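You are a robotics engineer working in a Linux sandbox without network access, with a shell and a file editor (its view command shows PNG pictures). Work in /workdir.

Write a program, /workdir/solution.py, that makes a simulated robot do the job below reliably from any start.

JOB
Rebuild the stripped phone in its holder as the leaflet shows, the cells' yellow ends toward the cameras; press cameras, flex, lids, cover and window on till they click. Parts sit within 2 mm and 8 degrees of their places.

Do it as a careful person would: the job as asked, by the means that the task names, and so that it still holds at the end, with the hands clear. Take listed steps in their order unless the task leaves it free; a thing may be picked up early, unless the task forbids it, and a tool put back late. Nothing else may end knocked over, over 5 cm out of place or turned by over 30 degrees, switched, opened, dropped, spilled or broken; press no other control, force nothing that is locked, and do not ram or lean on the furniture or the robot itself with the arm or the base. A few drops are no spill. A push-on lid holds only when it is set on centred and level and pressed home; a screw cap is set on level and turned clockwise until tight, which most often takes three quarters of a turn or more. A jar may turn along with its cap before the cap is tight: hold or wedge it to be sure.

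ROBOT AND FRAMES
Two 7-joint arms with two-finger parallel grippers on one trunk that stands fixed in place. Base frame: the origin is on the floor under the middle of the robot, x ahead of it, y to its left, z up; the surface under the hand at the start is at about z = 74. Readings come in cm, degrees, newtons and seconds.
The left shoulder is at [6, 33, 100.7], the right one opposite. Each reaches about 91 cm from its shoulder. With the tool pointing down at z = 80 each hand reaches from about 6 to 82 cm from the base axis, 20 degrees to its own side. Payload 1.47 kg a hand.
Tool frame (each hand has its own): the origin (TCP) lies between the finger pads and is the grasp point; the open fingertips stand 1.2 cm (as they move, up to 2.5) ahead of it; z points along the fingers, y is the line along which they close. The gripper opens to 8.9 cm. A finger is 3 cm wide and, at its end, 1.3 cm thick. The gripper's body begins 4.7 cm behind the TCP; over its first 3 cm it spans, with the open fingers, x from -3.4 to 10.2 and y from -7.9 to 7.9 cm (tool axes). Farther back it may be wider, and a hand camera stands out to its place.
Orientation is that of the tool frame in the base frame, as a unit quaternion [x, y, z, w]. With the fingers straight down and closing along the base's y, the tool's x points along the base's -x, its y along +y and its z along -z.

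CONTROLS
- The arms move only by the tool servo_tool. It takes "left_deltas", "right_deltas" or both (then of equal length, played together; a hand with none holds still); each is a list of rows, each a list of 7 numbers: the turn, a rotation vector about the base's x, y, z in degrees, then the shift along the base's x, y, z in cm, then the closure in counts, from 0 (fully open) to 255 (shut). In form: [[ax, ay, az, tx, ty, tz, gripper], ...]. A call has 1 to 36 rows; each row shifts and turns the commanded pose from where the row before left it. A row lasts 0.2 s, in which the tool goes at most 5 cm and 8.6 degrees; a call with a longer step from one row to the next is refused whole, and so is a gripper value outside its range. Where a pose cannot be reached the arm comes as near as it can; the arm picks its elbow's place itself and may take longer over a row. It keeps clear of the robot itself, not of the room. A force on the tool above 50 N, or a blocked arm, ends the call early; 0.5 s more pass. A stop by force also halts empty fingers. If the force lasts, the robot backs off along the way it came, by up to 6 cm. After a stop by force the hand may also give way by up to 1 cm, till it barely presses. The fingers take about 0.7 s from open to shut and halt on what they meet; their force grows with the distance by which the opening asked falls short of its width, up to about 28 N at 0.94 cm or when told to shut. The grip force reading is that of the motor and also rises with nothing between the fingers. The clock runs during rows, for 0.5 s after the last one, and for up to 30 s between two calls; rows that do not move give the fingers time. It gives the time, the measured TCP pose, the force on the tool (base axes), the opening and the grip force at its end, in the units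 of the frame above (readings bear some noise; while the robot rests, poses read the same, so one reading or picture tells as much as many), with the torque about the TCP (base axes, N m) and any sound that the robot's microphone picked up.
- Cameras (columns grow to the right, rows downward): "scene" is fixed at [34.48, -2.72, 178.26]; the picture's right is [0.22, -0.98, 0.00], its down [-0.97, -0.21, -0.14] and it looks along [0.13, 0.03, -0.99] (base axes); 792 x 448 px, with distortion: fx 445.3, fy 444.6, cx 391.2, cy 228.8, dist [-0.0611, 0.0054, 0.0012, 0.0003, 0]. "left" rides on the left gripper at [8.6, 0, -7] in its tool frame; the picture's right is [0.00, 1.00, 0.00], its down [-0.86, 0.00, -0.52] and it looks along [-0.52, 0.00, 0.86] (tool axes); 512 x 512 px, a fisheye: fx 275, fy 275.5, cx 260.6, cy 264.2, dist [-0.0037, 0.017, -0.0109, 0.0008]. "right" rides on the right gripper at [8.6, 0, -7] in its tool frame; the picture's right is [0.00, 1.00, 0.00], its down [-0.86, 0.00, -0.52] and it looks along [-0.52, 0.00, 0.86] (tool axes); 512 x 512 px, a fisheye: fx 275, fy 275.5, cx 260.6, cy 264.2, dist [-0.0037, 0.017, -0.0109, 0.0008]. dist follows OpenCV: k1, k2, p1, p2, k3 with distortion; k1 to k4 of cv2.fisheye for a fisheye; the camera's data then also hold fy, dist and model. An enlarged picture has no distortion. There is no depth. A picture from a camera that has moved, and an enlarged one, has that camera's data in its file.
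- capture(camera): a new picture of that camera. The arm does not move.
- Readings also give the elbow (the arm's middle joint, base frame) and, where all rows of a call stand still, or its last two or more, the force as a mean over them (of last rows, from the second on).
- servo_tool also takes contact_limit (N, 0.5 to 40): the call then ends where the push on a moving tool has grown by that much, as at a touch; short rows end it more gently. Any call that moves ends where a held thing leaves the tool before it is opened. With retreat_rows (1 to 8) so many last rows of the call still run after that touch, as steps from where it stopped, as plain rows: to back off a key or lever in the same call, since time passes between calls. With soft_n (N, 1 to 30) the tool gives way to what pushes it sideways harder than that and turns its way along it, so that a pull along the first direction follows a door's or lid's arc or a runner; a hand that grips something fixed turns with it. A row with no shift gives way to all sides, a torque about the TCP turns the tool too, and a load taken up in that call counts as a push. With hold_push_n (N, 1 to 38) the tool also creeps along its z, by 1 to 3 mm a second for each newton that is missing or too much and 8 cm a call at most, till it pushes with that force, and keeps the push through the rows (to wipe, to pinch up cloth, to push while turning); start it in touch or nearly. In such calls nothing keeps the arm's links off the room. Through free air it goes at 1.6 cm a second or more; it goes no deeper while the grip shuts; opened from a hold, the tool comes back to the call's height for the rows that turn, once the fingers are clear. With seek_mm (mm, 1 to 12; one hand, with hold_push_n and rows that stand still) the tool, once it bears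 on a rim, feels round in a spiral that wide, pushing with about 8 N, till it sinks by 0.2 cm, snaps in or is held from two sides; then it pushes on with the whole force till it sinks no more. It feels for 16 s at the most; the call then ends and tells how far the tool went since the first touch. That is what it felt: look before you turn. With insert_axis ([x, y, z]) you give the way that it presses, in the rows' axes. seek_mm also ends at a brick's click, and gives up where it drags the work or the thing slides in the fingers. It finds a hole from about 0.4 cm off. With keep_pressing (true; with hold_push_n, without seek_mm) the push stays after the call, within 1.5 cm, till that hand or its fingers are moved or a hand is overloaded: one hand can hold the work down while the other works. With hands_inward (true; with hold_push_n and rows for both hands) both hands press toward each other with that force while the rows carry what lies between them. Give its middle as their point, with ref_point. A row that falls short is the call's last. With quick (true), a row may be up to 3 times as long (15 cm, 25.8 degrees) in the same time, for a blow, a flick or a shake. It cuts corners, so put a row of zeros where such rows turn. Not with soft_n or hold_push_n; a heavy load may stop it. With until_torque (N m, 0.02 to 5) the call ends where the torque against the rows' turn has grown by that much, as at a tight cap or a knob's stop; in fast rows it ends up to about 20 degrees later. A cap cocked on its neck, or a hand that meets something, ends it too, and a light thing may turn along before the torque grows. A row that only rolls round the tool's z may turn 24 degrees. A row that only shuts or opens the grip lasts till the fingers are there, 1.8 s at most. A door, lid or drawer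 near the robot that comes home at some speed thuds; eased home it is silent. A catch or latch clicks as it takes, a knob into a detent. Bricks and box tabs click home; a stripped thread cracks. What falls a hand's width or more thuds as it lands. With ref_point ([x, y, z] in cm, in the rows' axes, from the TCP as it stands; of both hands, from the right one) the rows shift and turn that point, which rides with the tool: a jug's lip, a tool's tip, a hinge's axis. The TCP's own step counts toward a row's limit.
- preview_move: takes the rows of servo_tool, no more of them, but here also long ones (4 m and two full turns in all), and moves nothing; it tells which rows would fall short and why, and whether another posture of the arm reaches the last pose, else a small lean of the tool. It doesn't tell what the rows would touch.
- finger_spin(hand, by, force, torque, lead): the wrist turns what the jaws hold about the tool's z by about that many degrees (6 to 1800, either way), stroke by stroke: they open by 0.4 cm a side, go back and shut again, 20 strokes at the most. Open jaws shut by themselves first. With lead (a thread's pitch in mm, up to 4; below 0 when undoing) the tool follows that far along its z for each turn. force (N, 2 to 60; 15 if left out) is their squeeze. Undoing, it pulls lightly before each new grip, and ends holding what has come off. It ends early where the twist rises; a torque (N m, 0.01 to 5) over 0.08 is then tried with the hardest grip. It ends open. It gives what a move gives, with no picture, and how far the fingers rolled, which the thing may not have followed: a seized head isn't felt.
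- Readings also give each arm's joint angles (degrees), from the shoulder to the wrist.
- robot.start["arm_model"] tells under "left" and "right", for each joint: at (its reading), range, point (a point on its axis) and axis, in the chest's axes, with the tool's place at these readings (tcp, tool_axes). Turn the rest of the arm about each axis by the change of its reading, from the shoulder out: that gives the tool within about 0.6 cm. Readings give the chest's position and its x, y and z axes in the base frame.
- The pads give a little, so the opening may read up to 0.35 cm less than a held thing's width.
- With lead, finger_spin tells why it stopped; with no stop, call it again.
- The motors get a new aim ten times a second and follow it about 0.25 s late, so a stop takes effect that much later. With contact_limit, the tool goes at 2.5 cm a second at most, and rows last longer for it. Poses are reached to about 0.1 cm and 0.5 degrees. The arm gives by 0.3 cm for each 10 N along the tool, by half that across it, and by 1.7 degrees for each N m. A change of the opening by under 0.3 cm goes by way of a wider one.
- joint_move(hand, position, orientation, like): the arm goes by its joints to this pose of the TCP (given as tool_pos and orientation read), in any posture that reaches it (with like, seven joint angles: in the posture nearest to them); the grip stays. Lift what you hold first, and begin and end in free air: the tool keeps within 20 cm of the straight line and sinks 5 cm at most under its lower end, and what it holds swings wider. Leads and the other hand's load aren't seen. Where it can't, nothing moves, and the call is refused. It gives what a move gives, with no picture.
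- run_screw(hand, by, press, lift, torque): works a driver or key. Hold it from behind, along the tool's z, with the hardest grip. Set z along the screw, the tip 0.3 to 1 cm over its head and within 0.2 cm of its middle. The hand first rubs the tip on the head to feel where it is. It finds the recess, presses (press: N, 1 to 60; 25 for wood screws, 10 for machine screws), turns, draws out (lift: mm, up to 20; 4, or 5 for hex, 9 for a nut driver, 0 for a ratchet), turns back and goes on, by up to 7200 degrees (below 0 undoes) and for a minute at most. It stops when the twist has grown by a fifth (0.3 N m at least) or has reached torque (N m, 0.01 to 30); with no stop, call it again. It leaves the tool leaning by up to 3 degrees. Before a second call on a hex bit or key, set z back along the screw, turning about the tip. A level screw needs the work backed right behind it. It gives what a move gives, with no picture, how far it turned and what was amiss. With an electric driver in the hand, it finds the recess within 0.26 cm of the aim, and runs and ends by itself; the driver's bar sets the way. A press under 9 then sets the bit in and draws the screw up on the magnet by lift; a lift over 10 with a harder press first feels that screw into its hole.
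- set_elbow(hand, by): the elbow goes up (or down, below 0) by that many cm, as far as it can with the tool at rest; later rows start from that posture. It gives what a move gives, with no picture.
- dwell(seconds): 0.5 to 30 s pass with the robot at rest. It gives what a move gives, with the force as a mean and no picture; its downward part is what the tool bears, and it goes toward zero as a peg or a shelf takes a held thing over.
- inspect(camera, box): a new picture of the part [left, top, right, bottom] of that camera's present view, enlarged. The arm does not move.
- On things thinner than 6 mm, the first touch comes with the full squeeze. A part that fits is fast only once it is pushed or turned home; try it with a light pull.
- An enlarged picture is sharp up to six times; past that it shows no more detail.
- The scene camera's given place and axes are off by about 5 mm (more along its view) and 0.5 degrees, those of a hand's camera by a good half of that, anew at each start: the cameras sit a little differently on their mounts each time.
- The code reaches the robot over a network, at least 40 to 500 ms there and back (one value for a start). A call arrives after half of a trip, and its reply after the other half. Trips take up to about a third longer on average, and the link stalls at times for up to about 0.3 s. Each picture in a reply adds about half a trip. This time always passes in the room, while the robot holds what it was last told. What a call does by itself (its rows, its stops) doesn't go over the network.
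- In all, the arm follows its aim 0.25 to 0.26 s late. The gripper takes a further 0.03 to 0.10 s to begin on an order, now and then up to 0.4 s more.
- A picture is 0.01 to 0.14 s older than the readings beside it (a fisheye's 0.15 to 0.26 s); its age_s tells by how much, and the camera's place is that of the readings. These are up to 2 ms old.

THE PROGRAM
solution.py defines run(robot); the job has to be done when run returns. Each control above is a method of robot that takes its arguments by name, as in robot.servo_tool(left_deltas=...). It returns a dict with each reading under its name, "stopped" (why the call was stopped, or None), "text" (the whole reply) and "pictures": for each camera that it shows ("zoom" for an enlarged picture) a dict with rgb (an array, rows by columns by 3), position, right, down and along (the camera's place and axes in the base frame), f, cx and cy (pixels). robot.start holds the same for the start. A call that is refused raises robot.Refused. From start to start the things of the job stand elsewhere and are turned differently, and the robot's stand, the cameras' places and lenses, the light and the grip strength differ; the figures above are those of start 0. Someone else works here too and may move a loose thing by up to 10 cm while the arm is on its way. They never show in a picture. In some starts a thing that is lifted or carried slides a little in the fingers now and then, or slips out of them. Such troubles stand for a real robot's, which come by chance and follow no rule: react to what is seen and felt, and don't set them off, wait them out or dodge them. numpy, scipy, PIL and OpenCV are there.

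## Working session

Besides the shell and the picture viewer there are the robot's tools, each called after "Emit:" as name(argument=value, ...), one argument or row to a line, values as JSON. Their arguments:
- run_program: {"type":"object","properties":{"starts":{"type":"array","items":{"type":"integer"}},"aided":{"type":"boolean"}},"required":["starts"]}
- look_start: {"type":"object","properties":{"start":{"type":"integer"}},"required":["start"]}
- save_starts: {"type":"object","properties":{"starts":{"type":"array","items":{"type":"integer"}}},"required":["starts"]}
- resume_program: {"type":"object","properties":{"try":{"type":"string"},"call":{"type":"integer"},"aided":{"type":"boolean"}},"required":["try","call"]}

Start 0 reads:
t: 0.0
left_tool_pos: [54.96, 31.32, 101.41]
left_orientation: [-0.001, 1.0, 0.0, 0.0]
left_wrist_force: [-0.1, 0.2, 0.3]
left_torque: [0.03, 0.06, 0.02]
left_width: 8.88
left_finger_force: 0.0
left_joint angles: [105.7, -34.3, -85.2, 104.3, -34.7, 80.9, -152.2]
left_elbow: [15.49, 47.09, 125.26]
right_tool_pos: [38.1, -9.06, 107.84]
right_orientation: [0.0, 1.0, 0.0, 0.0]
right_wrist_force: [-0.3, -0.3, 0.2]
right_torque: [0.0, 0.02, -0.01]
right_width: 8.89
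right_finger_force: 0.1
right_joint angles: [45.7, -15.5, -7.8, 114.6, -2.1, 80.8, -141.4]
right_elbow: [4.77, -35.4, 130.1]
chest position: [-0.01, -0.07, 100.59]
chest axes: [[1.0, 0.0, 0.0], [0.0, 1.0, 0.0], [0.0, 0.0, 1.0]]
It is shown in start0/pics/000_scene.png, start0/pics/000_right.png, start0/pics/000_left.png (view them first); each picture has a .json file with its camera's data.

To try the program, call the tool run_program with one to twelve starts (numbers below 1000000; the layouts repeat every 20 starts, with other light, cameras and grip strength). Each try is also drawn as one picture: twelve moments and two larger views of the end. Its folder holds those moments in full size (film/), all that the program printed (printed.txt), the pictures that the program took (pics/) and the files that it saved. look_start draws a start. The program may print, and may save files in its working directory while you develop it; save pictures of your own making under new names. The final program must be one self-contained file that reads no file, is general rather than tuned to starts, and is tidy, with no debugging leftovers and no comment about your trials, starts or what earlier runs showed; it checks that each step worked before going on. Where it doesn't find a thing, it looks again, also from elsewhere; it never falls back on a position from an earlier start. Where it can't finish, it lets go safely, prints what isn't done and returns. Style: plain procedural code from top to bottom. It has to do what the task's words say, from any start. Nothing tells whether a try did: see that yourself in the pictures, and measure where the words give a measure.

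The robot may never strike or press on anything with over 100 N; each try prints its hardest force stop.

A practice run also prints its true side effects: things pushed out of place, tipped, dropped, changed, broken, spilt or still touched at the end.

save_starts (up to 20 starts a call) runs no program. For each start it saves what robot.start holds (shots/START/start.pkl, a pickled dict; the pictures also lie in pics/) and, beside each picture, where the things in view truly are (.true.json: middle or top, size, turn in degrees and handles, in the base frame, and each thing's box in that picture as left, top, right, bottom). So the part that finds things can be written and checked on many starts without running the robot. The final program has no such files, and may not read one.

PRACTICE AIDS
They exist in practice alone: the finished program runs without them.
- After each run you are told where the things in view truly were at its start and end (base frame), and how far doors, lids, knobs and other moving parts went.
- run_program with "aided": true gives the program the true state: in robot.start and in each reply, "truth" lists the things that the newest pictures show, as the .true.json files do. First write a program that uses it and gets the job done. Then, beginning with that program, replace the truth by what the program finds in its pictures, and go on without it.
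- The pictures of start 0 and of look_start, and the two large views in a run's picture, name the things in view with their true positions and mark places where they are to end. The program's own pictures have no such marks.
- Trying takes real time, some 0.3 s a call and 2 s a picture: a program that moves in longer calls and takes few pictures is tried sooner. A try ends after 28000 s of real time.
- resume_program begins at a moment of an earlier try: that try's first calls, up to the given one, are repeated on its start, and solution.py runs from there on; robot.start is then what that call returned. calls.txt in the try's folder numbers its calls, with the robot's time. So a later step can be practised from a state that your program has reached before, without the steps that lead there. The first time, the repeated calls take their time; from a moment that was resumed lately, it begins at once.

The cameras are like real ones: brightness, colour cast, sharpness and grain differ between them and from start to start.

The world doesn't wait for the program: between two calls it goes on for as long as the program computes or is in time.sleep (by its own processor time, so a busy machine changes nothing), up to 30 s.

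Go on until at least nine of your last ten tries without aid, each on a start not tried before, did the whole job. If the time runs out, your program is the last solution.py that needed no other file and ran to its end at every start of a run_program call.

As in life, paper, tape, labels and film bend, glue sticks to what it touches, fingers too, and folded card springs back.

```bash
cd /workdir; ls -laR . | head -50; cat start0/pics/*.json; nproc; free -g; python3 -c "import cv2, numpy, scipy; print(cv2.__version__, numpy.__version__, scipy.__version__)"; pip list 2>/dev/null
```

```text
.:
total 16
drwxr-xr-x  4 agent agent 4096 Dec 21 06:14 .
drwxr-xr-x 22 root  root  4096 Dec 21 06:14 ..
drwxr-xr-x  2 agent agent 4096 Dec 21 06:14 pics
drwxr-xr-x  3 agent agent 4096 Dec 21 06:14 start0

./pics:
total 8
drwxr-xr-x 2 agent agent 4096 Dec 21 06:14 .
drwxr-xr-x 4 agent agent 4096 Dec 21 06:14 ..

./start0:
total 12
drwxr-xr-x 3 agent agent 4096 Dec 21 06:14 .
drwxr-xr-x 4 agent agent 4096 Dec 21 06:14 ..
drwxr-xr-x 2 agent agent 4096 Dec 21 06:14 pics

./start0/pics:
total 1124
drwxr-xr-x 2 agent agent   4096 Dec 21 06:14 .
drwxr-xr-x 3 agent agent   4096 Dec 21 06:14 ..
-rw-r--r-- 1 agent agent    271 Jan  1  1970 000_left.json
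-rw-r--r-- 1 agent agent 337092 Jan  1  1970 000_left.png
-rw-r--r-- 1 agent agent    270 Jan  1  1970 000_right.json
-rw-r--r-- 1 agent agent 330972 Jan  1  1970 000_right.png
-rw-r--r-- 1 agent agent    273 Jan  1  1970 000_scene.json
-rw-r--r-- 1 agent agent 455984 Jan  1  1970 000_scene.png
{"position": [46.51, 31.24, 108.24], "right": [-0.0005, 1.0, -0.0004], "down": [0.8554, 0.0006, 0.5179], "along": [0.5179, -0.0001, -0.8554], "f": 275.0, "cx": 260.6, "cy": 264.2, "fy": 275.5, "dist": [-0.0037, 0.017, -0.0109, 0.0008], "model": "fisheye", "age_s": 0.194}{"position": [29.43, -8.96, 114.74], "right": [-0.0011, 1.0, -0.0005], "down": [0.8557, 0.0012, 0.5175], "along": [0.5175, 0.0001, -0.8557], "f": 275.0, "cx": 260.6, "cy": 264.2, "fy": 275.5, "dist": [-0.0037, 0.017, -0.0109, 0.0008], "model": "fisheye", "age_s": 0.211}{"position": [34.48, -2.72, 178.26], "right": [0.2152, -0.9766, 0.0], "down": [-0.9672, -0.2131, -0.138], "along": [0.1348, 0.0297, -0.9904], "f": 445.3, "cx": 391.2, "cy": 228.8, "fy": 444.6, "dist": [-0.0611, 0.0054, 0.0012, 0.0003, 0], "model": "radial", "age_s": 0.091}2
               total        used        free      shared  buff/cache   available
Mem:               3           0           3           0           0           3
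Swap:              0           0           0
4.12.0 2.3.5 1.16.1
```

View /workdir/start0/pics/000_scene.png

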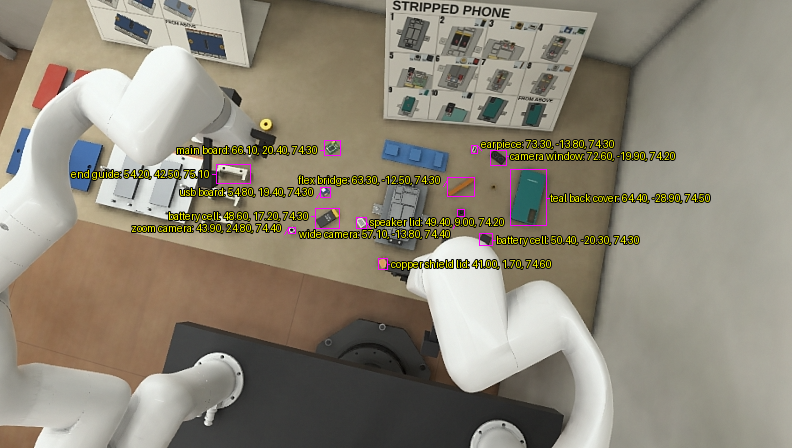

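View /workdir/start0/pics/000_right.png

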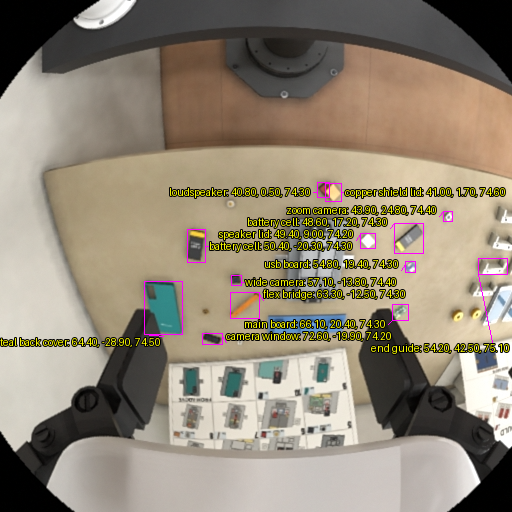

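View /workdir/start0/pics/000_left.png

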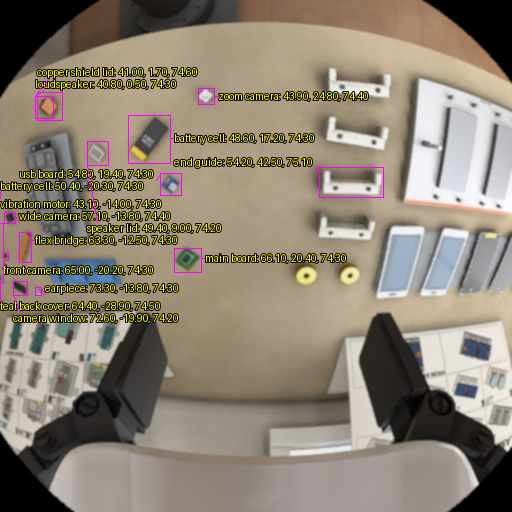

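Emit:
save_starts(
  starts=[0,1,2,3,4,5,6,7,8,9,10,11,12,13,14,15,16,17,18,19],
)

```text
shots/0: start.pkl, pics/000_scene.true.json, pics/000_right.true.json, pics/000_left.true.json
shots/1: start.pkl, pics/000_scene.true.json, pics/000_right.true.json, pics/000_left.true.json
shots/2: start.pkl, pics/000_scene.true.json, pics/000_right.true.json, pics/000_left.true.json
shots/3: start.pkl, pics/000_scene.true.json, pics/000_right.true.json, pics/000_left.true.json
shots/4: start.pkl, pics/000_scene.true.json, pics/000_right.true.json, pics/000_left.true.json
shots/5: start.pkl, pics/000_scene.true.json, pics/000_right.true.json, pics/000_left.true.json
shots/6: start.pkl, pics/000_scene.true.json, pics/000_right.true.json, pics/000_left.true.json
shots/7: start.pkl, pics/000_scene.true.json, pics/000_right.true.json, pics/000_left.true.json
shots/8: start.pkl, pics/000_scene.true.json, pics/000_right.true.json, pics/000_left.true.json
shots/9: start.pkl, pics/000_scene.true.json, pics/000_right.true.json, pics/000_left.true.json
shots/10: start.pkl, pics/000_scene.true.json, pics/000_right.true.json, pics/000_left.true.json
shots/11: start.pkl, pics/000_scene.true.json, pics/000_right.true.json, pics/000_left.true.json
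shots/12: start.pkl, pics/000_scene.true.json, pics/000_right.true.json, pics/000_left.true.json
shots/13: start.pkl, pics/000_scene.true.json, pics/000_right.true.json, pics/000_left.true.json
shots/14: start.pkl, pics/000_scene.true.json, pics/000_right.true.json, pics/000_left.true.json
shots/15: start.pkl, pics/000_scene.true.json, pics/000_right.true.json, pics/000_left.true.json
shots/16: start.pkl, pics/000_scene.true.json, pics/000_right.true.json, pics/000_left.true.json
shots/17: start.pkl, pics/000_scene.true.json, pics/000_right.true.json, pics/000_left.true.json
shots/18: start.pkl, pics/000_scene.true.json, pics/000_right.true.json, pics/000_left.true.json
shots/19: start.pkl, pics/000_scene.true.json, pics/000_right.true.json, pics/000_left.true.json
```

```bash
cd /workdir; ls -R shots | head -30; cat shots/0/pics/*scene*.true.json
```

```text
shots:
0
1
10
11
12
13
14
15
16
17
18
19
2
3
4
5
6
7
8
9

shots/0:
pics
start.pkl

shots/0/pics:
000_left.json
000_left.png
000_left.true.json
{"time_s": 0.0, "things": [{"name": "battery cell", "centre": [50.4, -20.3, 74.3], "size": [2.4, 5.4, 0.6], "yaw": 76.0, "tilt": 0, "foot_top_z": [74.0, 74.5], "box": [479, 233, 492, 245]}, {"name": "battery cell", "centre": [48.6, 17.2, 74.3], "size": [2.4, 5.4, 0.6], "yaw": -134.0, "tilt": 0, "foot_top_z": [74.0, 74.5], "box": [315, 208, 339, 228]}, {"name": "earpiece", "centre": [73.3, -13.8, 74.3], "size": [1.6, 0.8, 0.5], "yaw": -9.0, "tilt": 0, "foot_top_z": [74.0, 74.5], "box": [471, 145, 477, 153]}, {"name": "main board", "centre": [66.1, 20.4, 74.3], "size": [3.2, 2.6, 0.6], "yaw": 138.0, "tilt": 0, "foot_top_z": [74.0, 74.5], "box": [324, 140, 340, 155]}, {"name": "usb board", "centre": [54.8, 19.4, 74.3], "size": [1.9, 1.9, 0.6], "yaw": 140.0, "tilt": 0, "foot_top_z":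 [74.0, 74.5], "box": [320, 187, 330, 197]}, {"name": "loudspeaker", "centre": [40.8, 0.5, 74.3], "size": [1.4, 1.9, 0.5], "yaw": 135.0, "tilt": 0, "foot_top_z": [74.0, 74.5]}, {"name": "vibration motor", "centre": [43.1, -14.0, 74.3], "size": [1.1, 1.1, 0.5], "yaw": 133.0, "tilt": 0, "foot_top_z": [74.0, 74.5]}, {"name": "front camera", "centre": [65.0, -20.2, 74.3], "size": [0.9, 0.9, 0.5], "yaw": 32.0, "tilt": 0, "foot_top_z": [74.0, 74.5]}, {"name": "wide camera", "centre": [57.1, -13.8, 74.4], "size": [1.5, 1.5, 0.7], "yaw": -172.0, "tilt": 0, "foot_top_z": [74.0, 74.7], "box": [457, 209, 464, 216]}, {"name": "zoom camera", "centre": [43.9, 24.8, 74.4], "size": [1.2, 1.2, 0.7], "yaw": 138.0, "tilt": 0, "foot_top_z": [74.0, 74.7], "box": [288, 227, 295, 233]}, {"name": "flex bridge", "centre": [63.3, -12.5, 74.3], "size": [1.0, 7.4, 0.6], "yaw": 46.0, "tilt": 0, "foot_top_z": [74.0, 74.5], "box": [447, 177, 474, 196]}, {"name": "copper shield lid", "centre": [41.0, 1.7, 74.6], "size": [2.2, 1.7, 0.5], "yaw": -139.0, "tilt": 16, "foot_top_z": [74.0, 75.2], "box": [378, 258, 387, 269]}, {"name": "speaker lid", "centre": [49.4, 9.0, 74.2], "size": [1.7, 2.2, 0.4], "yaw": 138.0, "tilt": 0, "foot_top_z": [74.0, 74.4], "box": [356, 217, 366, 228]}, {"name": "teal back cover", "centre": [64.4, -28.9, 74.5], "size": [5.9, 12.8, 1.0], "yaw": 87.0, "tilt": 0, "foot_top_z": [74.0, 75.0], "box": [510, 169, 546, 225]}, {"name": "camera window", "centre": [72.6, -19.9, 74.2], "size": [2.1, 3.8, 0.4], "yaw": 155.0, "tilt": 0, "foot_top_z": [74.0, 74.4], "box": [490, 150, 506, 165]}, {"name": "end guide", "centre": [54.2, 42.5, 75.1], "size": [7.4, 2.8, 2.2], "yaw": -88.0, "tilt": 0, "foot_top_z": [74.0, 76.2], "box": [216, 164, 250, 183]}]}
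```

```bash
cd /workdir; python3 -c "
import json,pickle
d=pickle.load(open('shots/0/start.pkl','rb'))
for k,v in d.items():
    if k=='pictures':
        for c,p in v.items(): print(c,{a:(b if a!='rgb' else b.shape) for a,b in p.items()})
    else: print(k,v)
for s in range(20):
    seen={}
    for c in ['scene','right','left']:
        for t in json.load(open(f'shots/{s}/pics/000_{c}.true.json'))['things']:
            seen[(t['name'],tuple(t['centre']))]=t
    print(s,len(seen))
    for k,t in sorted(seen.items()): print('   ',t['name'],t['centre'],t['size'],t['yaw'],t['tilt'],[x for x in t if x not in ('name','centre','size','yaw','tilt','foot_top_z','box')] or '')
" | cut -c1-1500
```

```text
stopped None
text t: 0.0
left_tool_pos: [54.96, 31.32, 101.41]
left_orientation: [-0.001, 1.0, 0.0, 0.0]
left_wrist_force: [-0.1, 0.2, 0.3]
left_torque: [0.03, 0.06, 0.02]
left_width: 8.88
left_finger_force: 0.0
left_joint angles: [105.7, -34.3, -85.2, 104.3, -34.7, 80.9, -152.2]
left_elbow: [15.49, 47.09, 125.26]
right_tool_pos: [38.1, -9.06, 107.84]
right_orientation: [0.0, 1.0, 0.0, 0.0]
right_wrist_force: [-0.3, -0.3, 0.2]
right_torque: [0.0, 0.02, -0.01]
right_width: 8.89
right_finger_force: 0.1
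right_joint angles: [45.7, -15.5, -7.8, 114.6, -2.1, 80.8, -141.4]
right_elbow: [4.77, -35.4, 130.1]
chest position: [-0.01, -0.07, 100.59]
chest axes: [[1.0, 0.0, 0.0], [0.0, 1.0, 0.0], [0.0, 0.0, 1.0]]
t 0.0
left_tool_pos [54.96, 31.32, 101.41]
left_orientation [-0.001, 1.0, 0.0, 0.0]
left_wrist_force [-0.1, 0.2, 0.3]
left_torque [0.03, 0.06, 0.02]
left_width 8.88
left_finger_force 0.0
left_joint angles [105.7, -34.3, -85.2, 104.3, -34.7, 80.9, -152.2]
left_elbow [15.49, 47.09, 125.26]
right_tool_pos [38.1, -9.06, 107.84]
right_orientation [0.0, 1.0, 0.0, 0.0]
right_wrist_force [-0.3, -0.3, 0.2]
right_torque [0.0, 0.02, -0.01]
right_width 8.89
right_finger_force 0.1
right_joint angles [45.7, -15.5, -7.8, 114.6, -2.1, 80.8, -141.4]
right_elbow [4.77, -35.4, 130.1]
chest position [-0.01, -0.07, 100.59]
chest axes [[1.0, 0.0, 0.0], [0.0, 1.0, 0.0], [0.0, 0.0, 1.0]]
scene {'position': array([ 34.48,  -2.72, 178.26]), 'right': array([ 0.2152, -0.9766,  0.    ]), 'down': array([-0.9672, -0.2131, -0.138 ]), 'along': array([ 0.1348,  0.0297, -0.9904]), 'f': 445.3, 'cx': 391.2, 'cy': 228.8, 'fy': 444.6, 'dist': array([-0.0611,  0.0054,  0.0012,  0.0003,  0.    ]), 'model': 'radial', 'age_s': 0.091, 'rgb': (448, 792, 3)}
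right {'position': array([ 29.43,  -8.96, 114.74]), 'right': array([-1.1e-03,  1.0e+00, -5.0e-04]), 'down': array([0.8557, 0.0012, 0.5175]), 'along': array([ 5.175e-01,  1.000e-04, -8.557e-01]), 'f': 275.0, 'cx': 260.6, 'cy': 264.2, 'fy': 275.5, 'dist': array([-0.0037,  0.017 , -0.0109,  0.0008]), 'model': 'fisheye', 'age_s': 0.211, 'rgb': (512, 512, 3)}
left {'position': array([ 46.51,  31.24, 108.24]), 'right': array([-5.e-04,  1.e+00, -4.e-04]), 'down': array([8.554e-01, 6.000e-04, 5.179e-01]), 'along': array([ 5.179e-01, -1.000e-04, -8.554e-01]), 'f': 275.0, 'cx': 260.6, 'cy': 264.2, 'fy': 275.5, 'dist': array([-0.0037,  0.017 , -0.0109,  0.0008]), 'model': 'fisheye', 'age_s': 0.194, 'rgb': (512, 512, 3)}
0 16
    battery cell [48.6, 17.2, 74.3] [2.4, 5.4, 0.6] -134.0 0 
    battery cell [50.4, -20.3, 74.3] [2.4, 5.4, 0.6] 76.0 0 
    camera window [72.6, -19.9, 74.2] [2.1, 3.8, 0.4] 155.0 0 
    copper shield lid [41.0, 1.7, 74.6] [2.2, 1.7, 0.5] -139.0 16 
    earpiece [73.3, -13.8, 74.3] [1.6, 0.8, 0.5] -9.0 0 
    end guide [54.2, 42.5, 75.1] [7.4, 2.8, 2.2] -88.0 0 
    flex bridge [63.3, -12.5, 74.3] [1.0, 7.4, 0.6] 46.0 0 
    front camera [65.0, -20.2, 74.3] [0.9, 0.9, 0.5] 32.0 0 
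    loudspeaker [40.8, 0.5, 74.3] [1.4, 1.9, 0.5] 135.0 0 
    main board [66.1, 20.4, 74.3] [3.2, 2.6, 0.6] 138.0 0 
    speaker lid [49.4, 9.0, 74.2] [1.7, 2.2, 0.4] 138.0 0 
    teal back cover [64.4, -28.9, 74.5] [5.9, 12.8, 1.0] 87.0 0 
    usb board [54.8, 19.4, 74.3] [1.9, 1.9, 0.6] 140.0 0 
    vibration motor [43.1, -14.0, 74.3] [1.1, 1.1, 0.5] 133.0 0 
    wide camera [57.1, -13.8, 74.4] [1.5, 1.5, 0.7] -172.0 0 
    zoom camera [43.9, 24.8, 74.4] [1.2, 1.2, 0.7] 138.0 0 
1 16
    battery cell [45.7, 0.6, 74.3] [2.4, 5.4, 0.6] -35.0 0 
    battery cell [49.7, 8.9, 74.3] [2.4, 5.4, 0.6] -89.0 0 
    camera window [49.6, -42.5, 74.8] [2.1, 3.8, 0.4] -50.0 24 
    copper shield lid [45.9, -18.3, 74.2] [2.2, 1.7, 0.5] -41.0 0 
    earpiece [38.4, 15.0, 74.3] [1.6, 0.8, 0.5] 98.0 0 
    flex bridge [30.3, -0.5, 74.3] [1.0, 7.4, 0.6] -64.0 0 
    front camera [24.4, -14.3, 74.3] [0.9, 0.9, 0.5] 79.0 0 
    loudspeaker [53.3, -29.3, 74.3] [1.4, 1.9, 0.5] -102.0 0 
    main board [61.0, -7.9, 74.3] [3.2, 2.6, 0.6] -18.0 0 
    speaker lid [41.9, -22.8, 74.2] [1.7, 2.2, 0.4] 89.0 0 
    teal back cover [41.7, -43.7, 74.5] [5.9, 12.8, 1.0] -108.0 0 
    thumb nut [53.0, 27.7, 74.8] [3.0, 3.0, 1.6] 90.0 0 
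    usb board [35.9, -34.4, 74.3] [1.9, 1.9, 0.6] -162.0 0 
    vibration motor [43.8, 12.9, 74.3] [1.1, 1.1, 0.5] 42.0 0 
    wide camera [22.6, 4.8, 74.4] [1.5, 1.5, 0.7] -138.0 0 
    zoom camera [56.5, 0.5, 74.4] [1.2, 1.2, 0.7] 8.0 0 
2 16
    battery cell [32.6, -5.9, 74.3] [2.4, 5.4, 0.6] 158.0 0 
    battery cell [54.2, 9.7, 74.3] [2.4, 5.4, 0.6] 156.0 0 
    camera window [45.8, -35.0, 74.2] [2.1, 3.8, 0.4] -162.0 0 
    earpiece [42.7, -19.9, 74.3] [1.6, 0.8, 0.5] -108.0 0 
    end guide [38.0, 32.6, 75.1] [7.4, 2.8, 2.2] -94.0 0 
    end guide [44.2, 32.5, 75.1] [7.4, 2.8, 2.2] -88.0 0 
    flex bridge [33.8, -34.6, 74.3] [1.0, 7.4, 0.6] -29.0 0 
    front camera [58.3, -23.0, 74.3] [0.9, 0.9, 0.5] -33.0 0 
    loudspeaker [39.1, -19.8, 74.3] [1.4, 1.9, 0.5] 69.0 0 
    main board [36.5, 8.0, 74.3] [3.2, 2.6, 0.6] 42.0 0 
    speaker lid [58.9, -16.9, 75.3] [1.7, 2.2, 0.4] 64.0 1 
    teal back cover [47.1, -33.1, 74.8] [5.9, 12.8, 1.0] 80.0 4 
    usb board [49.4, -19.2, 74.3] [1.9, 1.9, 0.6] -86.0 0 
    vibration motor [54.7, -5.8, 74.3] [1.1, 1.1, 0.5] 47.0 0 
    wide camera [36.9, 3.2, 74.4] [1.5, 1.5, 0.7] 42.0 0 
    zoom camera [61.4, 12.6, 74.4] [1.2, 1.2, 0.7] 102.0 0 
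3 16
    battery cell [39.6, 10.3, 74.3] [2.4, 5.4, 0.6] -26.0 0 
    battery cell [70.2, 19.5, 74.3] [2.4, 5.4, 0.6] 175.0 0 
    camera window [43.6, -17.1, 74.2] [2.1, 3.8, 0.4] 117.0 0 
    copper shield lid [61.8, 11.9, 74.2] [2.2, 1.7, 0.5] 13.0 0 
    earpiece [58.0, 9.8, 74.3] [1.6, 0.8, 0.5] 116.0 0 
    end guide [43.0, 37.5, 75.1] [7.4, 2.8, 2.2] -94.0 0 
    flex bridge [69.7, -14.9, 74.3] [1.0, 7.4, 0.6] 21.0 0 
    front camera [69.4, 2.2, 74.3] [0.9, 0.9, 0.5] -97.0 0 
    loudspeaker [54.6, 11.6, 74.3] [1.4, 1.9, 0.5] 162.0 0 
    main board [35.1, -1.2, 74.3] [3.2, 2.6, 0.6] -137.0 0 
    speaker lid [73.8, 9.1, 74.2] [1.7, 2.2, 0.4] 91.0 0 
    teal back cover [55.0, -28.0, 74.5] [5.9, 12.8, 1.0] -107.0 0 
    usb board [33.9, -29.3, 74.3] [1.9, 1.9, 0.6] 150.0 0 
    vibration motor [37.0, -12.5, 74.3] [1.1, 1.1, 0.5] 6.0 0 
    wide camera [69.4, 8.7, 74.4] [1.5, 1.5, 0.7] 9.0 0 
    zoom camera [43.2, 3.8, 74.4] [1.2, 1.2, 0.7] 137.0 0 
4 16
    battery cell [38.7, 11.7, 74.3] [2.4, 5.4, 0.6] -6.0 0 
    battery cell [46.5, 11.7, 74.3] [2.4, 5.4, 0.6] 147.0 0 
    camera window [34.4, -16.0, 74.2] [2.1, 3.8, 0.4] 25.0 0 
    copper shield lid [35.2, 17.3, 74.2] [2.2, 1.7, 0.5] -10.0 0 
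    earpiece [39.6, -13.7, 74.3] [1.6, 0.8, 0.5] -166.0 0 
    flex bridge [58.1, -16.7, 74.3] [1.0, 7.4, 0.6] 84.0 0 
    front camera [33.9, 6.5, 74.3] [0.9, 0.9, 0.5] -25.0 0 
    loudspeaker [24.7, -2.4, 74.3] [1.4, 1.9, 0.5] 93.0 0 
    main board [46.5, -17.7, 74.3] [3.2, 2.6, 0.6] -167.0 0 
    parts rest [53.5, -5.0, 74.5] [16.0, 5.0, 1.1] -90.0 0 
    speaker lid [51.9, -20.9, 74.2] [1.7, 2.2, 0.4] -81.0 0 
    teal back cover [32.2, -32.3, 74.5] [5.9, 12.8, 1.0] 120.0 0 
    usb board [25.1, -13.9, 74.3] [1.9, 1.9, 0.6] 101.0 0 
    vibration motor [32.6, -20.4, 74.3] [1.1, 1.1, 0.5] 69.0 0 
    wide camera [25.3, 7.4, 74.4] [1.5, 1.5, 0.7] -4.0 0 
    zoom camera [54.1, 17.7, 74.4] [1.2, 1.2, 0.7] 175.0 0 
5 16
    battery cell [32.1, 29.3, 74.3] [2.4, 5.4, 0.6] 58.0 0 
    battery cell [55.6, 12.2, 74.3] [2.4, 5.4, 0.6] -67.0 0 
    camera window [62.9, 0.2, 74.2] [2.1, 3.8, 0.4] 63.0 0 
    copper shield lid [55.4, -11.2, 74.2] [2.2, 1.7, 0.5] -16.0 0 
    earpiece [25.8, -10.9, 74.3] [1.6, 0.8, 0.5] 9.0 0 
    flex bridge [45.3, -15.8, 74.3] [1.0, 7.4, 0.6] -114.0 0 
    front camera [61.1, 7.5, 74.3] [0.9, 0.9, 0.5] -6.0 0 
    loudspeaker [44.0, 9.8, 74.3] [1.4, 1.9, 0.5] -143.0 0 
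    main board [42.0, 20.2, 74.3] [3.2, 2.6, 0.6] -164.0 0 
    parts rest [53.5, 0.0, 74.5] [16.0, 5.0, 1.1] -90.0 0 
    speaker lid [42.3, 26.5, 74.2] [1.7, 2.2, 0.4] 9.0 0 
    teal back cover [33.6, -18.9, 74.5] [5.9, 12.8, 1.0] 5.0 0 
    usb board [30.7, 8.9, 74.3] [1.9, 1.9, 0.6] -53.0 0 
    vibration motor [28.1, 21.2, 74.3] [1.1, 1.1, 0.5] -93.0 0 
    wide camera [60.5, -5.9, 74.4] [1.5, 1.5, 0.7] -7.0 0 
    zoom camera [32.0, 16.7, 74.4] [1.2, 1.2, 0.7] -144.0 0 
6 16
    battery cell [41.3, 19.5, 74.3] [2.4, 5.4, 0.6] 40.0 0 
    battery cell [52.9, 5.0, 74.3] [2.4, 5.4, 0.6] 4.0 0 
    camera window [62.7, 7.4, 74.2] [2.1, 3.8, 0.4] -59.0 0 
    copper shield lid [50.7, 25.7, 74.2] [2.2, 1.7, 0.5] -58.0 0 
    earpiece [47.9, 7.9, 74.3] [1.6, 0.8, 0.5] -76.0 0 
    end guide [38.0, 32.6, 75.1] [7.4, 2.8, 2.2] -94.0 0 
    flex bridge [58.9, -26.9, 74.3] [1.0, 7.4, 0.6] 114.0 0 
    front camera [46.5, 3.1, 74.3] [0.9, 0.9, 0.5] -178.0 0 
    loudspeaker [51.9, -24.1, 74.3] [1.4, 1.9, 0.5] -114.0 0 
    main board [48.8, 13.5, 74.3] [3.2, 2.6, 0.6] 176.0 0 
    speaker lid [52.1, -7.6, 74.8] [1.7, 2.2, 0.4] 178.0 51 
    teal back cover [38.6, -35.3, 74.5] [5.9, 12.8, 1.0] -39.0 0 
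    usb board [41.9, -22.5, 74.3] [1.9, 1.9, 0.6] 170.0 0 
    vibration motor [64.5, -14.8, 74.3] [1.1, 1.1, 0.5] -37.0 0 
    wide camera [36.9, -0.1, 74.4] [1.5, 1.5, 0.7] -124.0 0 
    zoom camera [51.2, 17.0, 74.4] [1.2, 1.2, 0.7] 177.0 0 
7 16
    battery cell [31.5, -31.3, 74.3] [2.4, 5.4, 0.6] -97.0 0 
    battery cell [47.8, 10.5, 74.3] [2.4, 5.4, 0.6] 113.0 0 
    camera window [31.7, -6.2, 75.4] [2.1, 3.8, 0.4] 134.0 0 
    copper shield lid [51.0, -21.3, 74.2] [2.2, 1.7, 0.5] 18.0 0 
    earpiece [28.3, 6.6, 74.3] [1.6, 0.8, 0.5] 168.0 0 
    flex bridge [58.5, -23.4, 74.3] [1.0, 7.4, 0.6] -155.0 0 
    front camera [31.5, 13.5, 74.3] [0.9, 0.9, 0.5] 98.0 0 
    loudspeaker [37.2, -25.2, 74.3] [1.4, 1.9, 0.5] -57.0 0 
    main board [32.0, 20.9, 74.3] [3.2, 2.6, 0.6] 14.0 0 
    speaker lid [59.5, 14.7, 74.2] [1.7, 2.2, 0.4] 139.0 0 
    teal back cover [44.8, -37.4, 74.5] [5.9, 12.8, 1.0] -134.0 0 
    thumb nut [53.0, 27.7, 74.8] [3.0, 3.0, 1.6] 90.0 0 
    usb board [46.1, -20.1, 74.3] [1.9, 1.9, 0.6] -136.0 0 
    vibration motor [27.5, -38.7, 74.3] [1.1, 1.1, 0.5] 33.0 0 
    wide camera [59.1, 3.0, 74.4] [1.5, 1.5, 0.7] 103.0 0 
    zoom camera [51.7, 4.4, 74.4] [1.2, 1.2, 0.7] -133.0 0 
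8 16
    battery cell [26.3, 3.1, 74.3] [2.4, 5.4, 0.6] 31.0 0 
    battery cell [45.6, 18.9, 74.3] [2.4, 5.4, 0.6] 95.0 0 
    camera window [34.4, 16.1, 74.2] [2.1, 3.8, 0.4] 169.0 0 
    copper shield lid [25.7, -4.1, 74.2] [2.2, 1.7, 0.5] -13.0 0 
    earpiece [56.9, 7.6, 74.3] [1.6, 0.8, 0.5] -21.0 0 
    flex bridge [28.5, -30.7, 74.3] [1.0, 7.4, 0.6] 123.0 0 
    front camera [26.3, 25.3, 74.3] [0.9, 0.9, 0.5] 8.0 0 
    loudspeaker [61.5, -0.2, 74.3] [1.4, 1.9, 0.5] -93.0 0 
    main board [43.2, 10.9, 74.3] [3.2, 2.6, 0.6] 50.0 0 
    parts rest [53.5, -5.0, 74.5] [16.0, 5.0, 1.1] -90.0 0 
    speaker lid [57.2, -19.7, 74.2] [1.7, 2.2, 0.4] -80.0 0 
    teal back cover [41.1, -24.9, 74.5] [5.9, 12.8, 1.0] -50.0 0 
    usb board [28.3, 17.7, 74.3] [1.9, 1.9, 0.6] 99.0 0 
    vibration motor [28.0, -13.8, 74.3] [1.1, 1.1, 0.5] -98.0 0 
    wide camera [35.3, 4.8, 74.4] [1.5, 1.5, 0.7] -17.0 0 
    zoom camera [40.3, 3.9, 74.4] [1.2, 1.2, 0.7] 83.0 0 
9 16
    battery cell [37.6, -17.7, 74.3] [2.4, 5.4, 0.6] 8.0 0 
    battery cell [59.1, 10.1, 74.3] [2.4, 5.4, 0.6] 53.0 0 
    camera window [54.3, -26.2, 74.2] [2.1, 3.8, 0.4] -164.0 0 
    copper shield lid [42.0, -41.4, 74.7] [2.2, 1.7, 0.5] 118.0 37 
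    earpiece [35.6, -24.2, 74.3] [1.6, 0.8, 0.5] 115.0 0 
    end guide [43.0, 27.6, 75.1] [7.4, 2.8, 2.2] -94.0 0 
    flex bridge [42.2, -31.4, 74.3] [1.0, 7.4, 0.6] -87.0 0 
    front camera [67.4, -3.8, 74.3] [0.9, 0.9, 0.5] 143.0 0 
    loudspeaker [42.2, -2.2, 74.3] [1.4, 1.9, 0.5] 141.0 0 
    main board [53.5, 2.0, 74.3] [3.2, 2.6, 0.6] 8.0 0 
    speaker lid [56.8, -11.8, 75.1] [1.7, 2.2, 0.4] 103.0 50 
    teal back cover [49.1, -40.3, 74.5] [5.9, 12.8, 1.0] -107.0 0 
    usb board [40.5, -24.0, 74.3] [1.9, 1.9, 0.6] 67.0 0 
    vibration motor [35.1, -7.5, 74.3] [1.1, 1.1, 0.5] -153.0 0 
    wide camera [45.0, 10.1, 74.4] [1.5, 1.5, 0.7] -11.0 0 
    zoom camera [42.0, 4.8, 74.4] [1.2, 1.2, 0.7] 128.0 0 
10 16
    battery cell [35.1, -21.8, 74.3] [2.4, 5.4, 0.6] -180.0 0 
    battery cell [37.7, 11.1, 74.3] [2.4, 5.4, 0.6] 112.0 0 
    camera window [57.9, -37.4, 74.2] [2.1, 3.8, 0.4] 164.0 0 
    copper shield lid [29.8, -20.3, 74.2] [2.2, 1.7, 0.5] -106.0 0 
    earpiece [37.4, 20.8, 74.3] [1.6, 0.8, 0.5] 18.0 0 
    end guide [44.2, 32.5, 75.1] [7.4, 2.8, 2.2] -88.0 0 
    flex bridge [49.9, -17.0, 74.9] [1.0, 7.4, 0.6] -174.0 10 
    front camera [32.5, -5.1, 74.3] [0.9, 0.9, 0.5] 46.0 0 
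    loudspeaker [31.4, 3.7, 74.3] [1.4, 1.9, 0.5] -88.0 0 
    main board [55.4, 19.5, 74.3] [3.2, 2.6, 0.6] -39.0 0 
    speaker lid [50.1, -18.6, 74.2] [1.7, 2.2, 0.4] -12.0 0 
    teal back cover [47.8, -30.0, 74.5] [5.9, 12.8, 1.0] -132.0 0 
    usb board [32.4, -15.3, 74.3] [1.9, 1.9, 0.6] 135.0 0 
    vibration motor [46.5, 17.4, 74.3] [1.1, 1.1, 0.5] -50.0 0 
    wide camera [42.0, 1.6, 74.4] [1.5, 1.5, 0.7] -99.0 0 
    zoom camera [43.1, 7.3, 74.4] [1.2, 1.2, 0.7] -9.0 0 
11 16
    battery cell [24.1, -11.7, 74.3] [2.4, 5.4, 0.6] 170.0 0 
    battery cell [48.4, 6.6, 74.3] [2.4, 5.4, 0.6] 92.0 0 
    camera window [41.3, 21.8, 74.2] [2.1, 3.8, 0.4] -137.0 0 
    copper shield lid [45.2, -10.6, 74.9] [2.2, 1.7, 0.5] -83.0 41 
    earpiece [62.2, -1.6, 74.3] [1.6, 0.8, 0.5] 135.0 0 
    flex bridge [33.5, -19.2, 74.3] [1.0, 7.4, 0.6] -173.0 0 
    front camera [49.5, 20.7, 74.3] [0.9, 0.9, 0.5] 158.0 0 
    loudspeaker [45.1, -17.7, 74.3] [1.4, 1.9, 0.5] -37.0 0 
    main board [33.8, 4.1, 74.3] [3.2, 2.6, 0.6] -10.0 0 
    speaker lid [50.5, -19.3, 74.2] [1.7, 2.2, 0.4] 158.0 0 
    teal back cover [32.2, -32.3, 74.5] [5.9, 12.8, 1.0] -17.0 0 
    thumb nut [53.0, 32.7, 74.8] [3.0, 3.0, 1.6] 90.0 0 
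    usb board [40.7, 7.6, 74.3] [1.9, 1.9, 0.6] -102.0 0 
    vibration motor [60.2, 5.1, 74.3] [1.1, 1.1, 0.5] -116.0 0 
    wide camera [26.0, -3.3, 74.4] [1.5, 1.5, 0.7] -79.0 0 
    zoom camera [36.5, 16.3, 74.4] [1.2, 1.2, 0.7] -98.0 0 
12 16
    battery cell [34.4, 6.3, 74.3] [2.4, 5.4, 0.6] -145.0 0 
    battery cell [36.0, 26.7, 74.3] [2.4, 5.4, 0.6] -107.0 0 
    camera window [35.9, -27.7, 74.2] [2.1, 3.8, 0.4] 82.0 0 
    copper shield lid [36.8, 24.4, 74.6] [2.2, 1.7, 0.5] 90.0 15 
    earpiece [40.4, 18.1, 74.3] [1.6, 0.8, 0.5] -77.0 0 
    flex bridge [50.0, -24.9, 74.3] [1.0, 7.4, 0.6] -135.0 0 
    front camera [51.1, 21.4, 74.3] [0.9, 0.9, 0.5] 35.0 0 
    loudspeaker [58.4, -16.1, 74.3] [1.4, 1.9, 0.5] -101.0 0 
    main board [35.4, -13.9, 74.3] [3.2, 2.6, 0.6] 116.0 0 
    parts rest [58.5, -5.0, 74.5] [16.0, 5.0, 1.1] -90.0 0 
    speaker lid [44.4, -17.8, 74.5] [1.7, 2.2, 0.4] 8.0 14 
    teal back cover [51.4, -35.0, 74.5] [5.9, 12.8, 1.0] 73.0 0 
    usb board [51.7, -18.5, 74.3] [1.9, 1.9, 0.6] 32.0 0 
    vibration motor [43.6, -16.4, 74.3] [1.1, 1.1, 0.5] -95.0 0 
    wide camera [49.5, 7.6, 74.4] [1.5, 1.5, 0.7] -27.0 0 
    zoom camera [50.2, 12.5, 74.4] [1.2, 1.2, 0.7] 103.0 0 
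13 16
    battery cell [24.5, 2.1, 74.3] [2.4, 5.4, 0.6] 52.0 0 
    battery cell [26.7, 25.4, 74.3] [2.4, 5.4, 0.6] -85.0 0 
    camera window [45.0, 17.2, 74.2] [2.1, 3.8, 0.4] -160.0 0 
    copper shield lid [60.2, 2.3, 74.2] [2.2, 1.7, 0.5] -159.0 0 
    earpiece [51.7, 5.4, 74.3] [1.6, 0.8, 0.5] 105.0 0 
    flex bridge [50.4, 11.8, 74.3] [1.0, 7.4, 0.6] -25.0 0 
    front camera [43.9, 21.9, 74.3] [0.9, 0.9, 0.5] 97.0 0 
    loudspeaker [39.1, 7.4, 74.3] [1.4, 1.9, 0.5] 134.0 0 
    main board [35.6, -18.4, 74.3] [3.2, 2.6, 0.6] 22.0 0 
    speaker lid [33.2, 12.8, 74.2] [1.7, 2.2, 0.4] 81.0 0 
    teal back cover [49.8, -28.7, 74.5] [5.9, 12.8, 1.0] 15.0 0 
    thumb nut [53.0, 32.7, 74.8] [3.0, 3.0, 1.6] 90.0 0 
    usb board [34.9, 13.3, 74.6] [1.9, 1.9, 0.6] -9.0 19 
    vibration motor [47.9, 4.7, 74.3] [1.1, 1.1, 0.5] -117.0 0 
    wide camera [39.4, 25.6, 74.4] [1.5, 1.5, 0.7] -135.0 0 
    zoom camera [43.4, 3.3, 74.4] [1.2, 1.2, 0.7] -31.0 0 
14 16
    battery cell [33.2, 29.0, 74.3] [2.4, 5.4, 0.6] 145.0 0 
    battery cell [43.8, 17.9, 74.3] [2.4, 5.4, 0.6] 40.0 0 
    camera window [44.6, -28.0, 74.2] [2.1, 3.8, 0.4] -26.0 0 
    copper shield lid [49.8, -14.3, 74.2] [2.2, 1.7, 0.5] 94.0 0 
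    earpiece [59.0, -7.9, 74.3] [1.6, 0.8, 0.5] -142.0 0 
    end guide [45.4, 42.5, 75.1] [7.4, 2.8, 2.2] -92.0 0 
    flex bridge [25.7, -3.6, 74.3] [1.0, 7.4, 0.6] 160.0 0 
    front camera [50.6, 18.7, 74.3] [0.9, 0.9, 0.5] 17.0 0 
    loudspeaker [25.5, -10.8, 74.3] [1.4, 1.9, 0.5] -149.0 0 
    main board [27.2, 11.3, 74.3] [3.2, 2.6, 0.6] 70.0 0 
    parts rest [53.5, 0.0, 74.5] [16.0, 5.0, 1.1] -90.0 0 
    speaker lid [34.7, 12.8, 74.2] [1.7, 2.2, 0.4] -115.0 0 
    teal back cover [32.8, -23.1, 74.5] [5.9, 12.8, 1.0] 108.0 0 
    usb board [55.7, -18.2, 74.3] [1.9, 1.9, 0.6] 171.0 0 
    wide camera [41.6, -15.5, 74.4] [1.5, 1.5, 0.7] -69.0 0 
    zoom camera [43.1, 31.2, 74.4] [1.2, 1.2, 0.7] 7.0 0 
15 16
    battery cell [34.3, 6.5, 74.3] [2.4, 5.4, 0.6] 131.0 0 
    battery cell [44.1, -1.9, 74.3] [2.4, 5.4, 0.6] 63.0 0 
    camera window [34.3, 5.6, 74.8] [2.1, 3.8, 0.4] -1.0 0 
    copper shield lid [41.1, 4.8, 74.2] [2.2, 1.7, 0.5] 53.0 0 
    earpiece [35.2, 13.8, 74.3] [1.6, 0.8, 0.5] 112.0 0 
    end guide [44.2, 27.5, 75.1] [7.4, 2.8, 2.2] -88.0 0 
    flex bridge [32.8, -43.5, 74.3] [1.0, 7.4, 0.6] -16.0 0 
    front camera [49.0, 3.2, 74.3] [0.9, 0.9, 0.5] 125.0 0 
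    loudspeaker [36.4, -6.5, 74.3] [1.4, 1.9, 0.5] 35.0 0 
    main board [29.4, -14.5, 74.3] [3.2, 2.6, 0.6] -138.0 0 
    speaker lid [40.9, 13.2, 74.2] [1.7, 2.2, 0.4] 80.0 0 
    teal back cover [45.9, -41.7, 74.5] [5.9, 12.8, 1.0] 133.0 0 
    usb board [50.8, -27.5, 74.3] [1.9, 1.9, 0.6] 114.0 0 
    vibration motor [35.6, -22.5, 74.3] [1.1, 1.1, 0.5] 163.0 0 
    wide camera [31.9, 0.0, 74.4] [1.5, 1.5, 0.7] 98.0 0 
    zoom camera [53.6, -4.9, 74.4] [1.2, 1.2, 0.7] -41.0 0 
16 16
    battery cell [25.3, 9.9, 74.3] [2.4, 5.4, 0.6] -10.0 0 
    battery cell [35.8, -14.4, 74.3] [2.4, 5.4, 0.6] -95.0 0 
    camera window [49.9, 15.6, 74.2] [2.1, 3.8, 0.4] -127.0 0 
    copper shield lid [26.6, 4.0, 74.2] [2.2, 1.7, 0.5] -177.0 0 
    earpiece [22.8, 4.5, 74.3] [1.6, 0.8, 0.5] 143.0 0 
    flex bridge [43.7, -19.7, 74.3] [1.0, 7.4, 0.6] 175.0 0 
    front camera [31.4, 20.0, 74.3] [0.9, 0.9, 0.5] 21.0 0 
    loudspeaker [50.7, -15.4, 74.3] [1.4, 1.9, 0.5] -88.0 0 
    main board [39.9, 15.8, 74.3] [3.2, 2.6, 0.6] -114.0 0 
    speaker lid [31.7, 4.2, 75.4] [1.7, 2.2, 0.4] 35.0 0 
    teal back cover [34.4, -24.0, 74.5] [5.9, 12.8, 1.0] 50.0 0 
    thumb nut [53.0, 37.7, 74.8] [3.0, 3.0, 1.6] 90.0 0 
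    usb board [41.1, 10.4, 74.3] [1.9, 1.9, 0.6] 34.0 0 
    vibration motor [59.3, 11.1, 74.3] [1.1, 1.1, 0.5] -116.0 0 
    wide camera [39.7, 26.3, 74.4] [1.5, 1.5, 0.7] 23.0 0 
    zoom camera [46.0, 22.2, 74.4] [1.2, 1.2, 0.7] -141.0 0 
17 16
    battery cell [59.4, 25.0, 74.3] [2.4, 5.4, 0.6] 43.0 0 
    battery cell [61.7, 8.3, 74.3] [2.4, 5.4, 0.6] -142.0 0 
    camera window [34.1, 7.2, 74.2] [2.1, 3.8, 0.4] 158.0 0 
    copper shield lid [44.5, 4.9, 74.2] [2.2, 1.7, 0.5] 126.0 0 
    earpiece [35.9, 7.1, 74.5] [1.6, 0.8, 0.5] -68.0 19 
    flex bridge [57.9, -29.4, 74.3] [1.0, 7.4, 0.6] 172.0 0 
    front camera [35.5, 1.4, 74.3] [0.9, 0.9, 0.5] -32.0 0 
    loudspeaker [73.5, -3.4, 74.3] [1.4, 1.9, 0.5] -92.0 0 
    main board [39.3, 22.1, 74.3] [3.2, 2.6, 0.6] -117.0 0 
    parts rest [63.5, -5.0, 74.5] [16.0, 5.0, 1.1] -90.0 0 
    speaker lid [41.1, -13.4, 74.2] [1.7, 2.2, 0.4] 161.0 0 
    teal back cover [44.7, -31.1, 74.5] [5.9, 12.8, 1.0] 34.0 0 
    usb board [55.1, -16.9, 74.3] [1.9, 1.9, 0.6] -53.0 0 
    vibration motor [41.6, -18.1, 74.3] [1.1, 1.1, 0.5] 97.0 0 
    wide camera [45.2, 10.5, 74.4] [1.5, 1.5, 0.7] -169.0 0 
    zoom camera [46.8, -17.1, 74.4] [1.2, 1.2, 0.7] 124.0 0 
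18 16
    battery cell [24.0, -7.0, 74.3] [2.4, 5.4, 0.6] 167.0 0 
    battery cell [61.4, 4.7, 74.3] [2.4, 5.4, 0.6] 36.0 0 
    camera window [47.6, -9.2, 74.9] [2.1, 3.8, 0.4] -118.0 24 
    copper shield lid [40.0, 6.2, 74.2] [2.2, 1.7, 0.5] -15.0 0 
    earpiece [28.2, 7.9, 74.3] [1.6, 0.8, 0.5] -8.0 0 
    flex bridge [61.1, -17.7, 74.3] [1.0, 7.4, 0.6] 55.0 0 
    front camera [40.1, 20.4, 74.3] [0.9, 0.9, 0.5] -127.0 0 
    loudspeaker [44.2, -28.4, 74.3] [1.4, 1.9, 0.5] 81.0 0 
    main board [54.0, 12.7, 74.3] [3.2, 2.6, 0.6] -97.0 0 
    speaker lid [30.7, -13.2, 74.2] [1.7, 2.2, 0.4] -141.0 0 
    teal back cover [29.7, -26.0, 74.5] [5.9, 12.8, 1.0] 62.0 0 
    thumb nut [53.0, 32.7, 74.8] [3.0, 3.0, 1.6] 90.0 0 
    usb board [43.9, -15.7, 74.3] [1.9, 1.9, 0.6] -18.0 0 
    vibration motor [25.7, -14.6, 74.3] [1.1, 1.1, 0.5] -165.0 0 
    wide camera [50.9, -18.0, 74.4] [1.5, 1.5, 0.7] -167.0 0 
    zoom camera [32.4, 2.9, 74.4] [1.2, 1.2, 0.7] 28.0 0 
19 16
    battery cell [24.2, 0.8, 74.3] [2.4, 5.4, 0.6] -164.0 0 
    battery cell [37.8, 10.4, 74.3] [2.4, 5.4, 0.6] -74.0 0 
    camera window [36.1, 1.2, 74.9] [2.1, 3.8, 0.4] -46.0 27 
    copper shield lid [38.6, -9.5, 75.4] [2.2, 1.7, 0.5] 159.0 0 
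    earpiece [45.8, 16.6, 74.3] [1.6, 0.8, 0.5] 43.0 0 
    flex bridge [43.3, -24.0, 74.3] [1.0, 7.4, 0.6] -30.0 0 
    front camera [28.2, 8.8, 74.3] [0.9, 0.9, 0.5] -159.0 0 
    loudspeaker [48.1, 7.2, 74.3] [1.4, 1.9, 0.5] 22.0 0 
    main board [28.8, 16.2, 74.3] [3.2, 2.6, 0.6] 164.0 0 
    speaker lid [24.4, 4.5, 74.5] [1.7, 2.2, 0.4] -110.0 19 
    teal back cover [40.5, -37.8, 74.5] [5.9, 12.8, 1.0] 80.0 0 
    thumb nut [53.0, 32.7, 74.8] [3.0, 3.0, 1.6] 90.0 0 
    usb board [41.0, -17.1, 74.3] [1.9, 1.9, 0.6] -108.0 0 
    vibration motor [47.4, -11.6, 74.3] [1.1, 1.1, 0.5] 62.0 0 
    wide camera [29.8, -16.7, 74.4] [1.5, 1.5, 0.7] -103.0 0 
    zoom camera [62.5, -2.8, 74.4] [1.2, 1.2, 0.7] 134.0 0 
```

Emit:
look_start(
  start=6,
)

```text
t: 0.0
left_tool_pos: [40.98, 21.64, 102.3]
left_orientation: [0.0, 1.0, 0.0, 0.0]
left_wrist_force: [-0.3, -0.5, -0.2]
left_torque: [0.02, -0.01, 0.0]
left_width: 8.88
left_finger_force: 0.0
left_joint angles: [37.6, -22.5, -16.6, 128.8, -6.6, 72.9, -155.8]
left_elbow: [1.83, 38.01, 129.6]
right_tool_pos: [42.25, -18.83, 105.64]
right_orientation: [0.0, 1.0, 0.0, 0.001]
right_wrist_force: [-0.5, 0.3, -0.3]
right_torque: [0.0, 0.0, -0.02]
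right_width: 8.88
right_finger_force: 0.0
right_joint angles: [82.3, -29.1, -48.2, 119.0, -21.5, 81.9, -138.9]
right_elbow: [8.63, -44.53, 128.02]
chest position: [-0.06, 0.01, 100.72]
chest axes: [[1.0, 0.0004, 0.0], [-0.0004, 1.0, 0.0], [0.0, 0.0, 1.0]]
pictures: runs/002_start6/pics/000_scene.png, runs/002_start6/pics/000_right.png, runs/002_start6/pics/000_left.png
```

```bash
cd /workdir; mkdir -p tmp; python3 -c "
import cv2,numpy as np
ims=[cv2.imread(f'shots/{s}/pics/000_scene.png') for s in range(20)]
for k in range(0,20,6):
    g=ims[k:k+6]
    while len(g)<6: g.append(np.zeros_like(ims[0]))
    cv2.imwrite(f'tmp/scenes{k}.png',np.vstack([np.hstack(g[i:i+2]) for i in (0,2,4)]))
"
```

```text
(no output)
```

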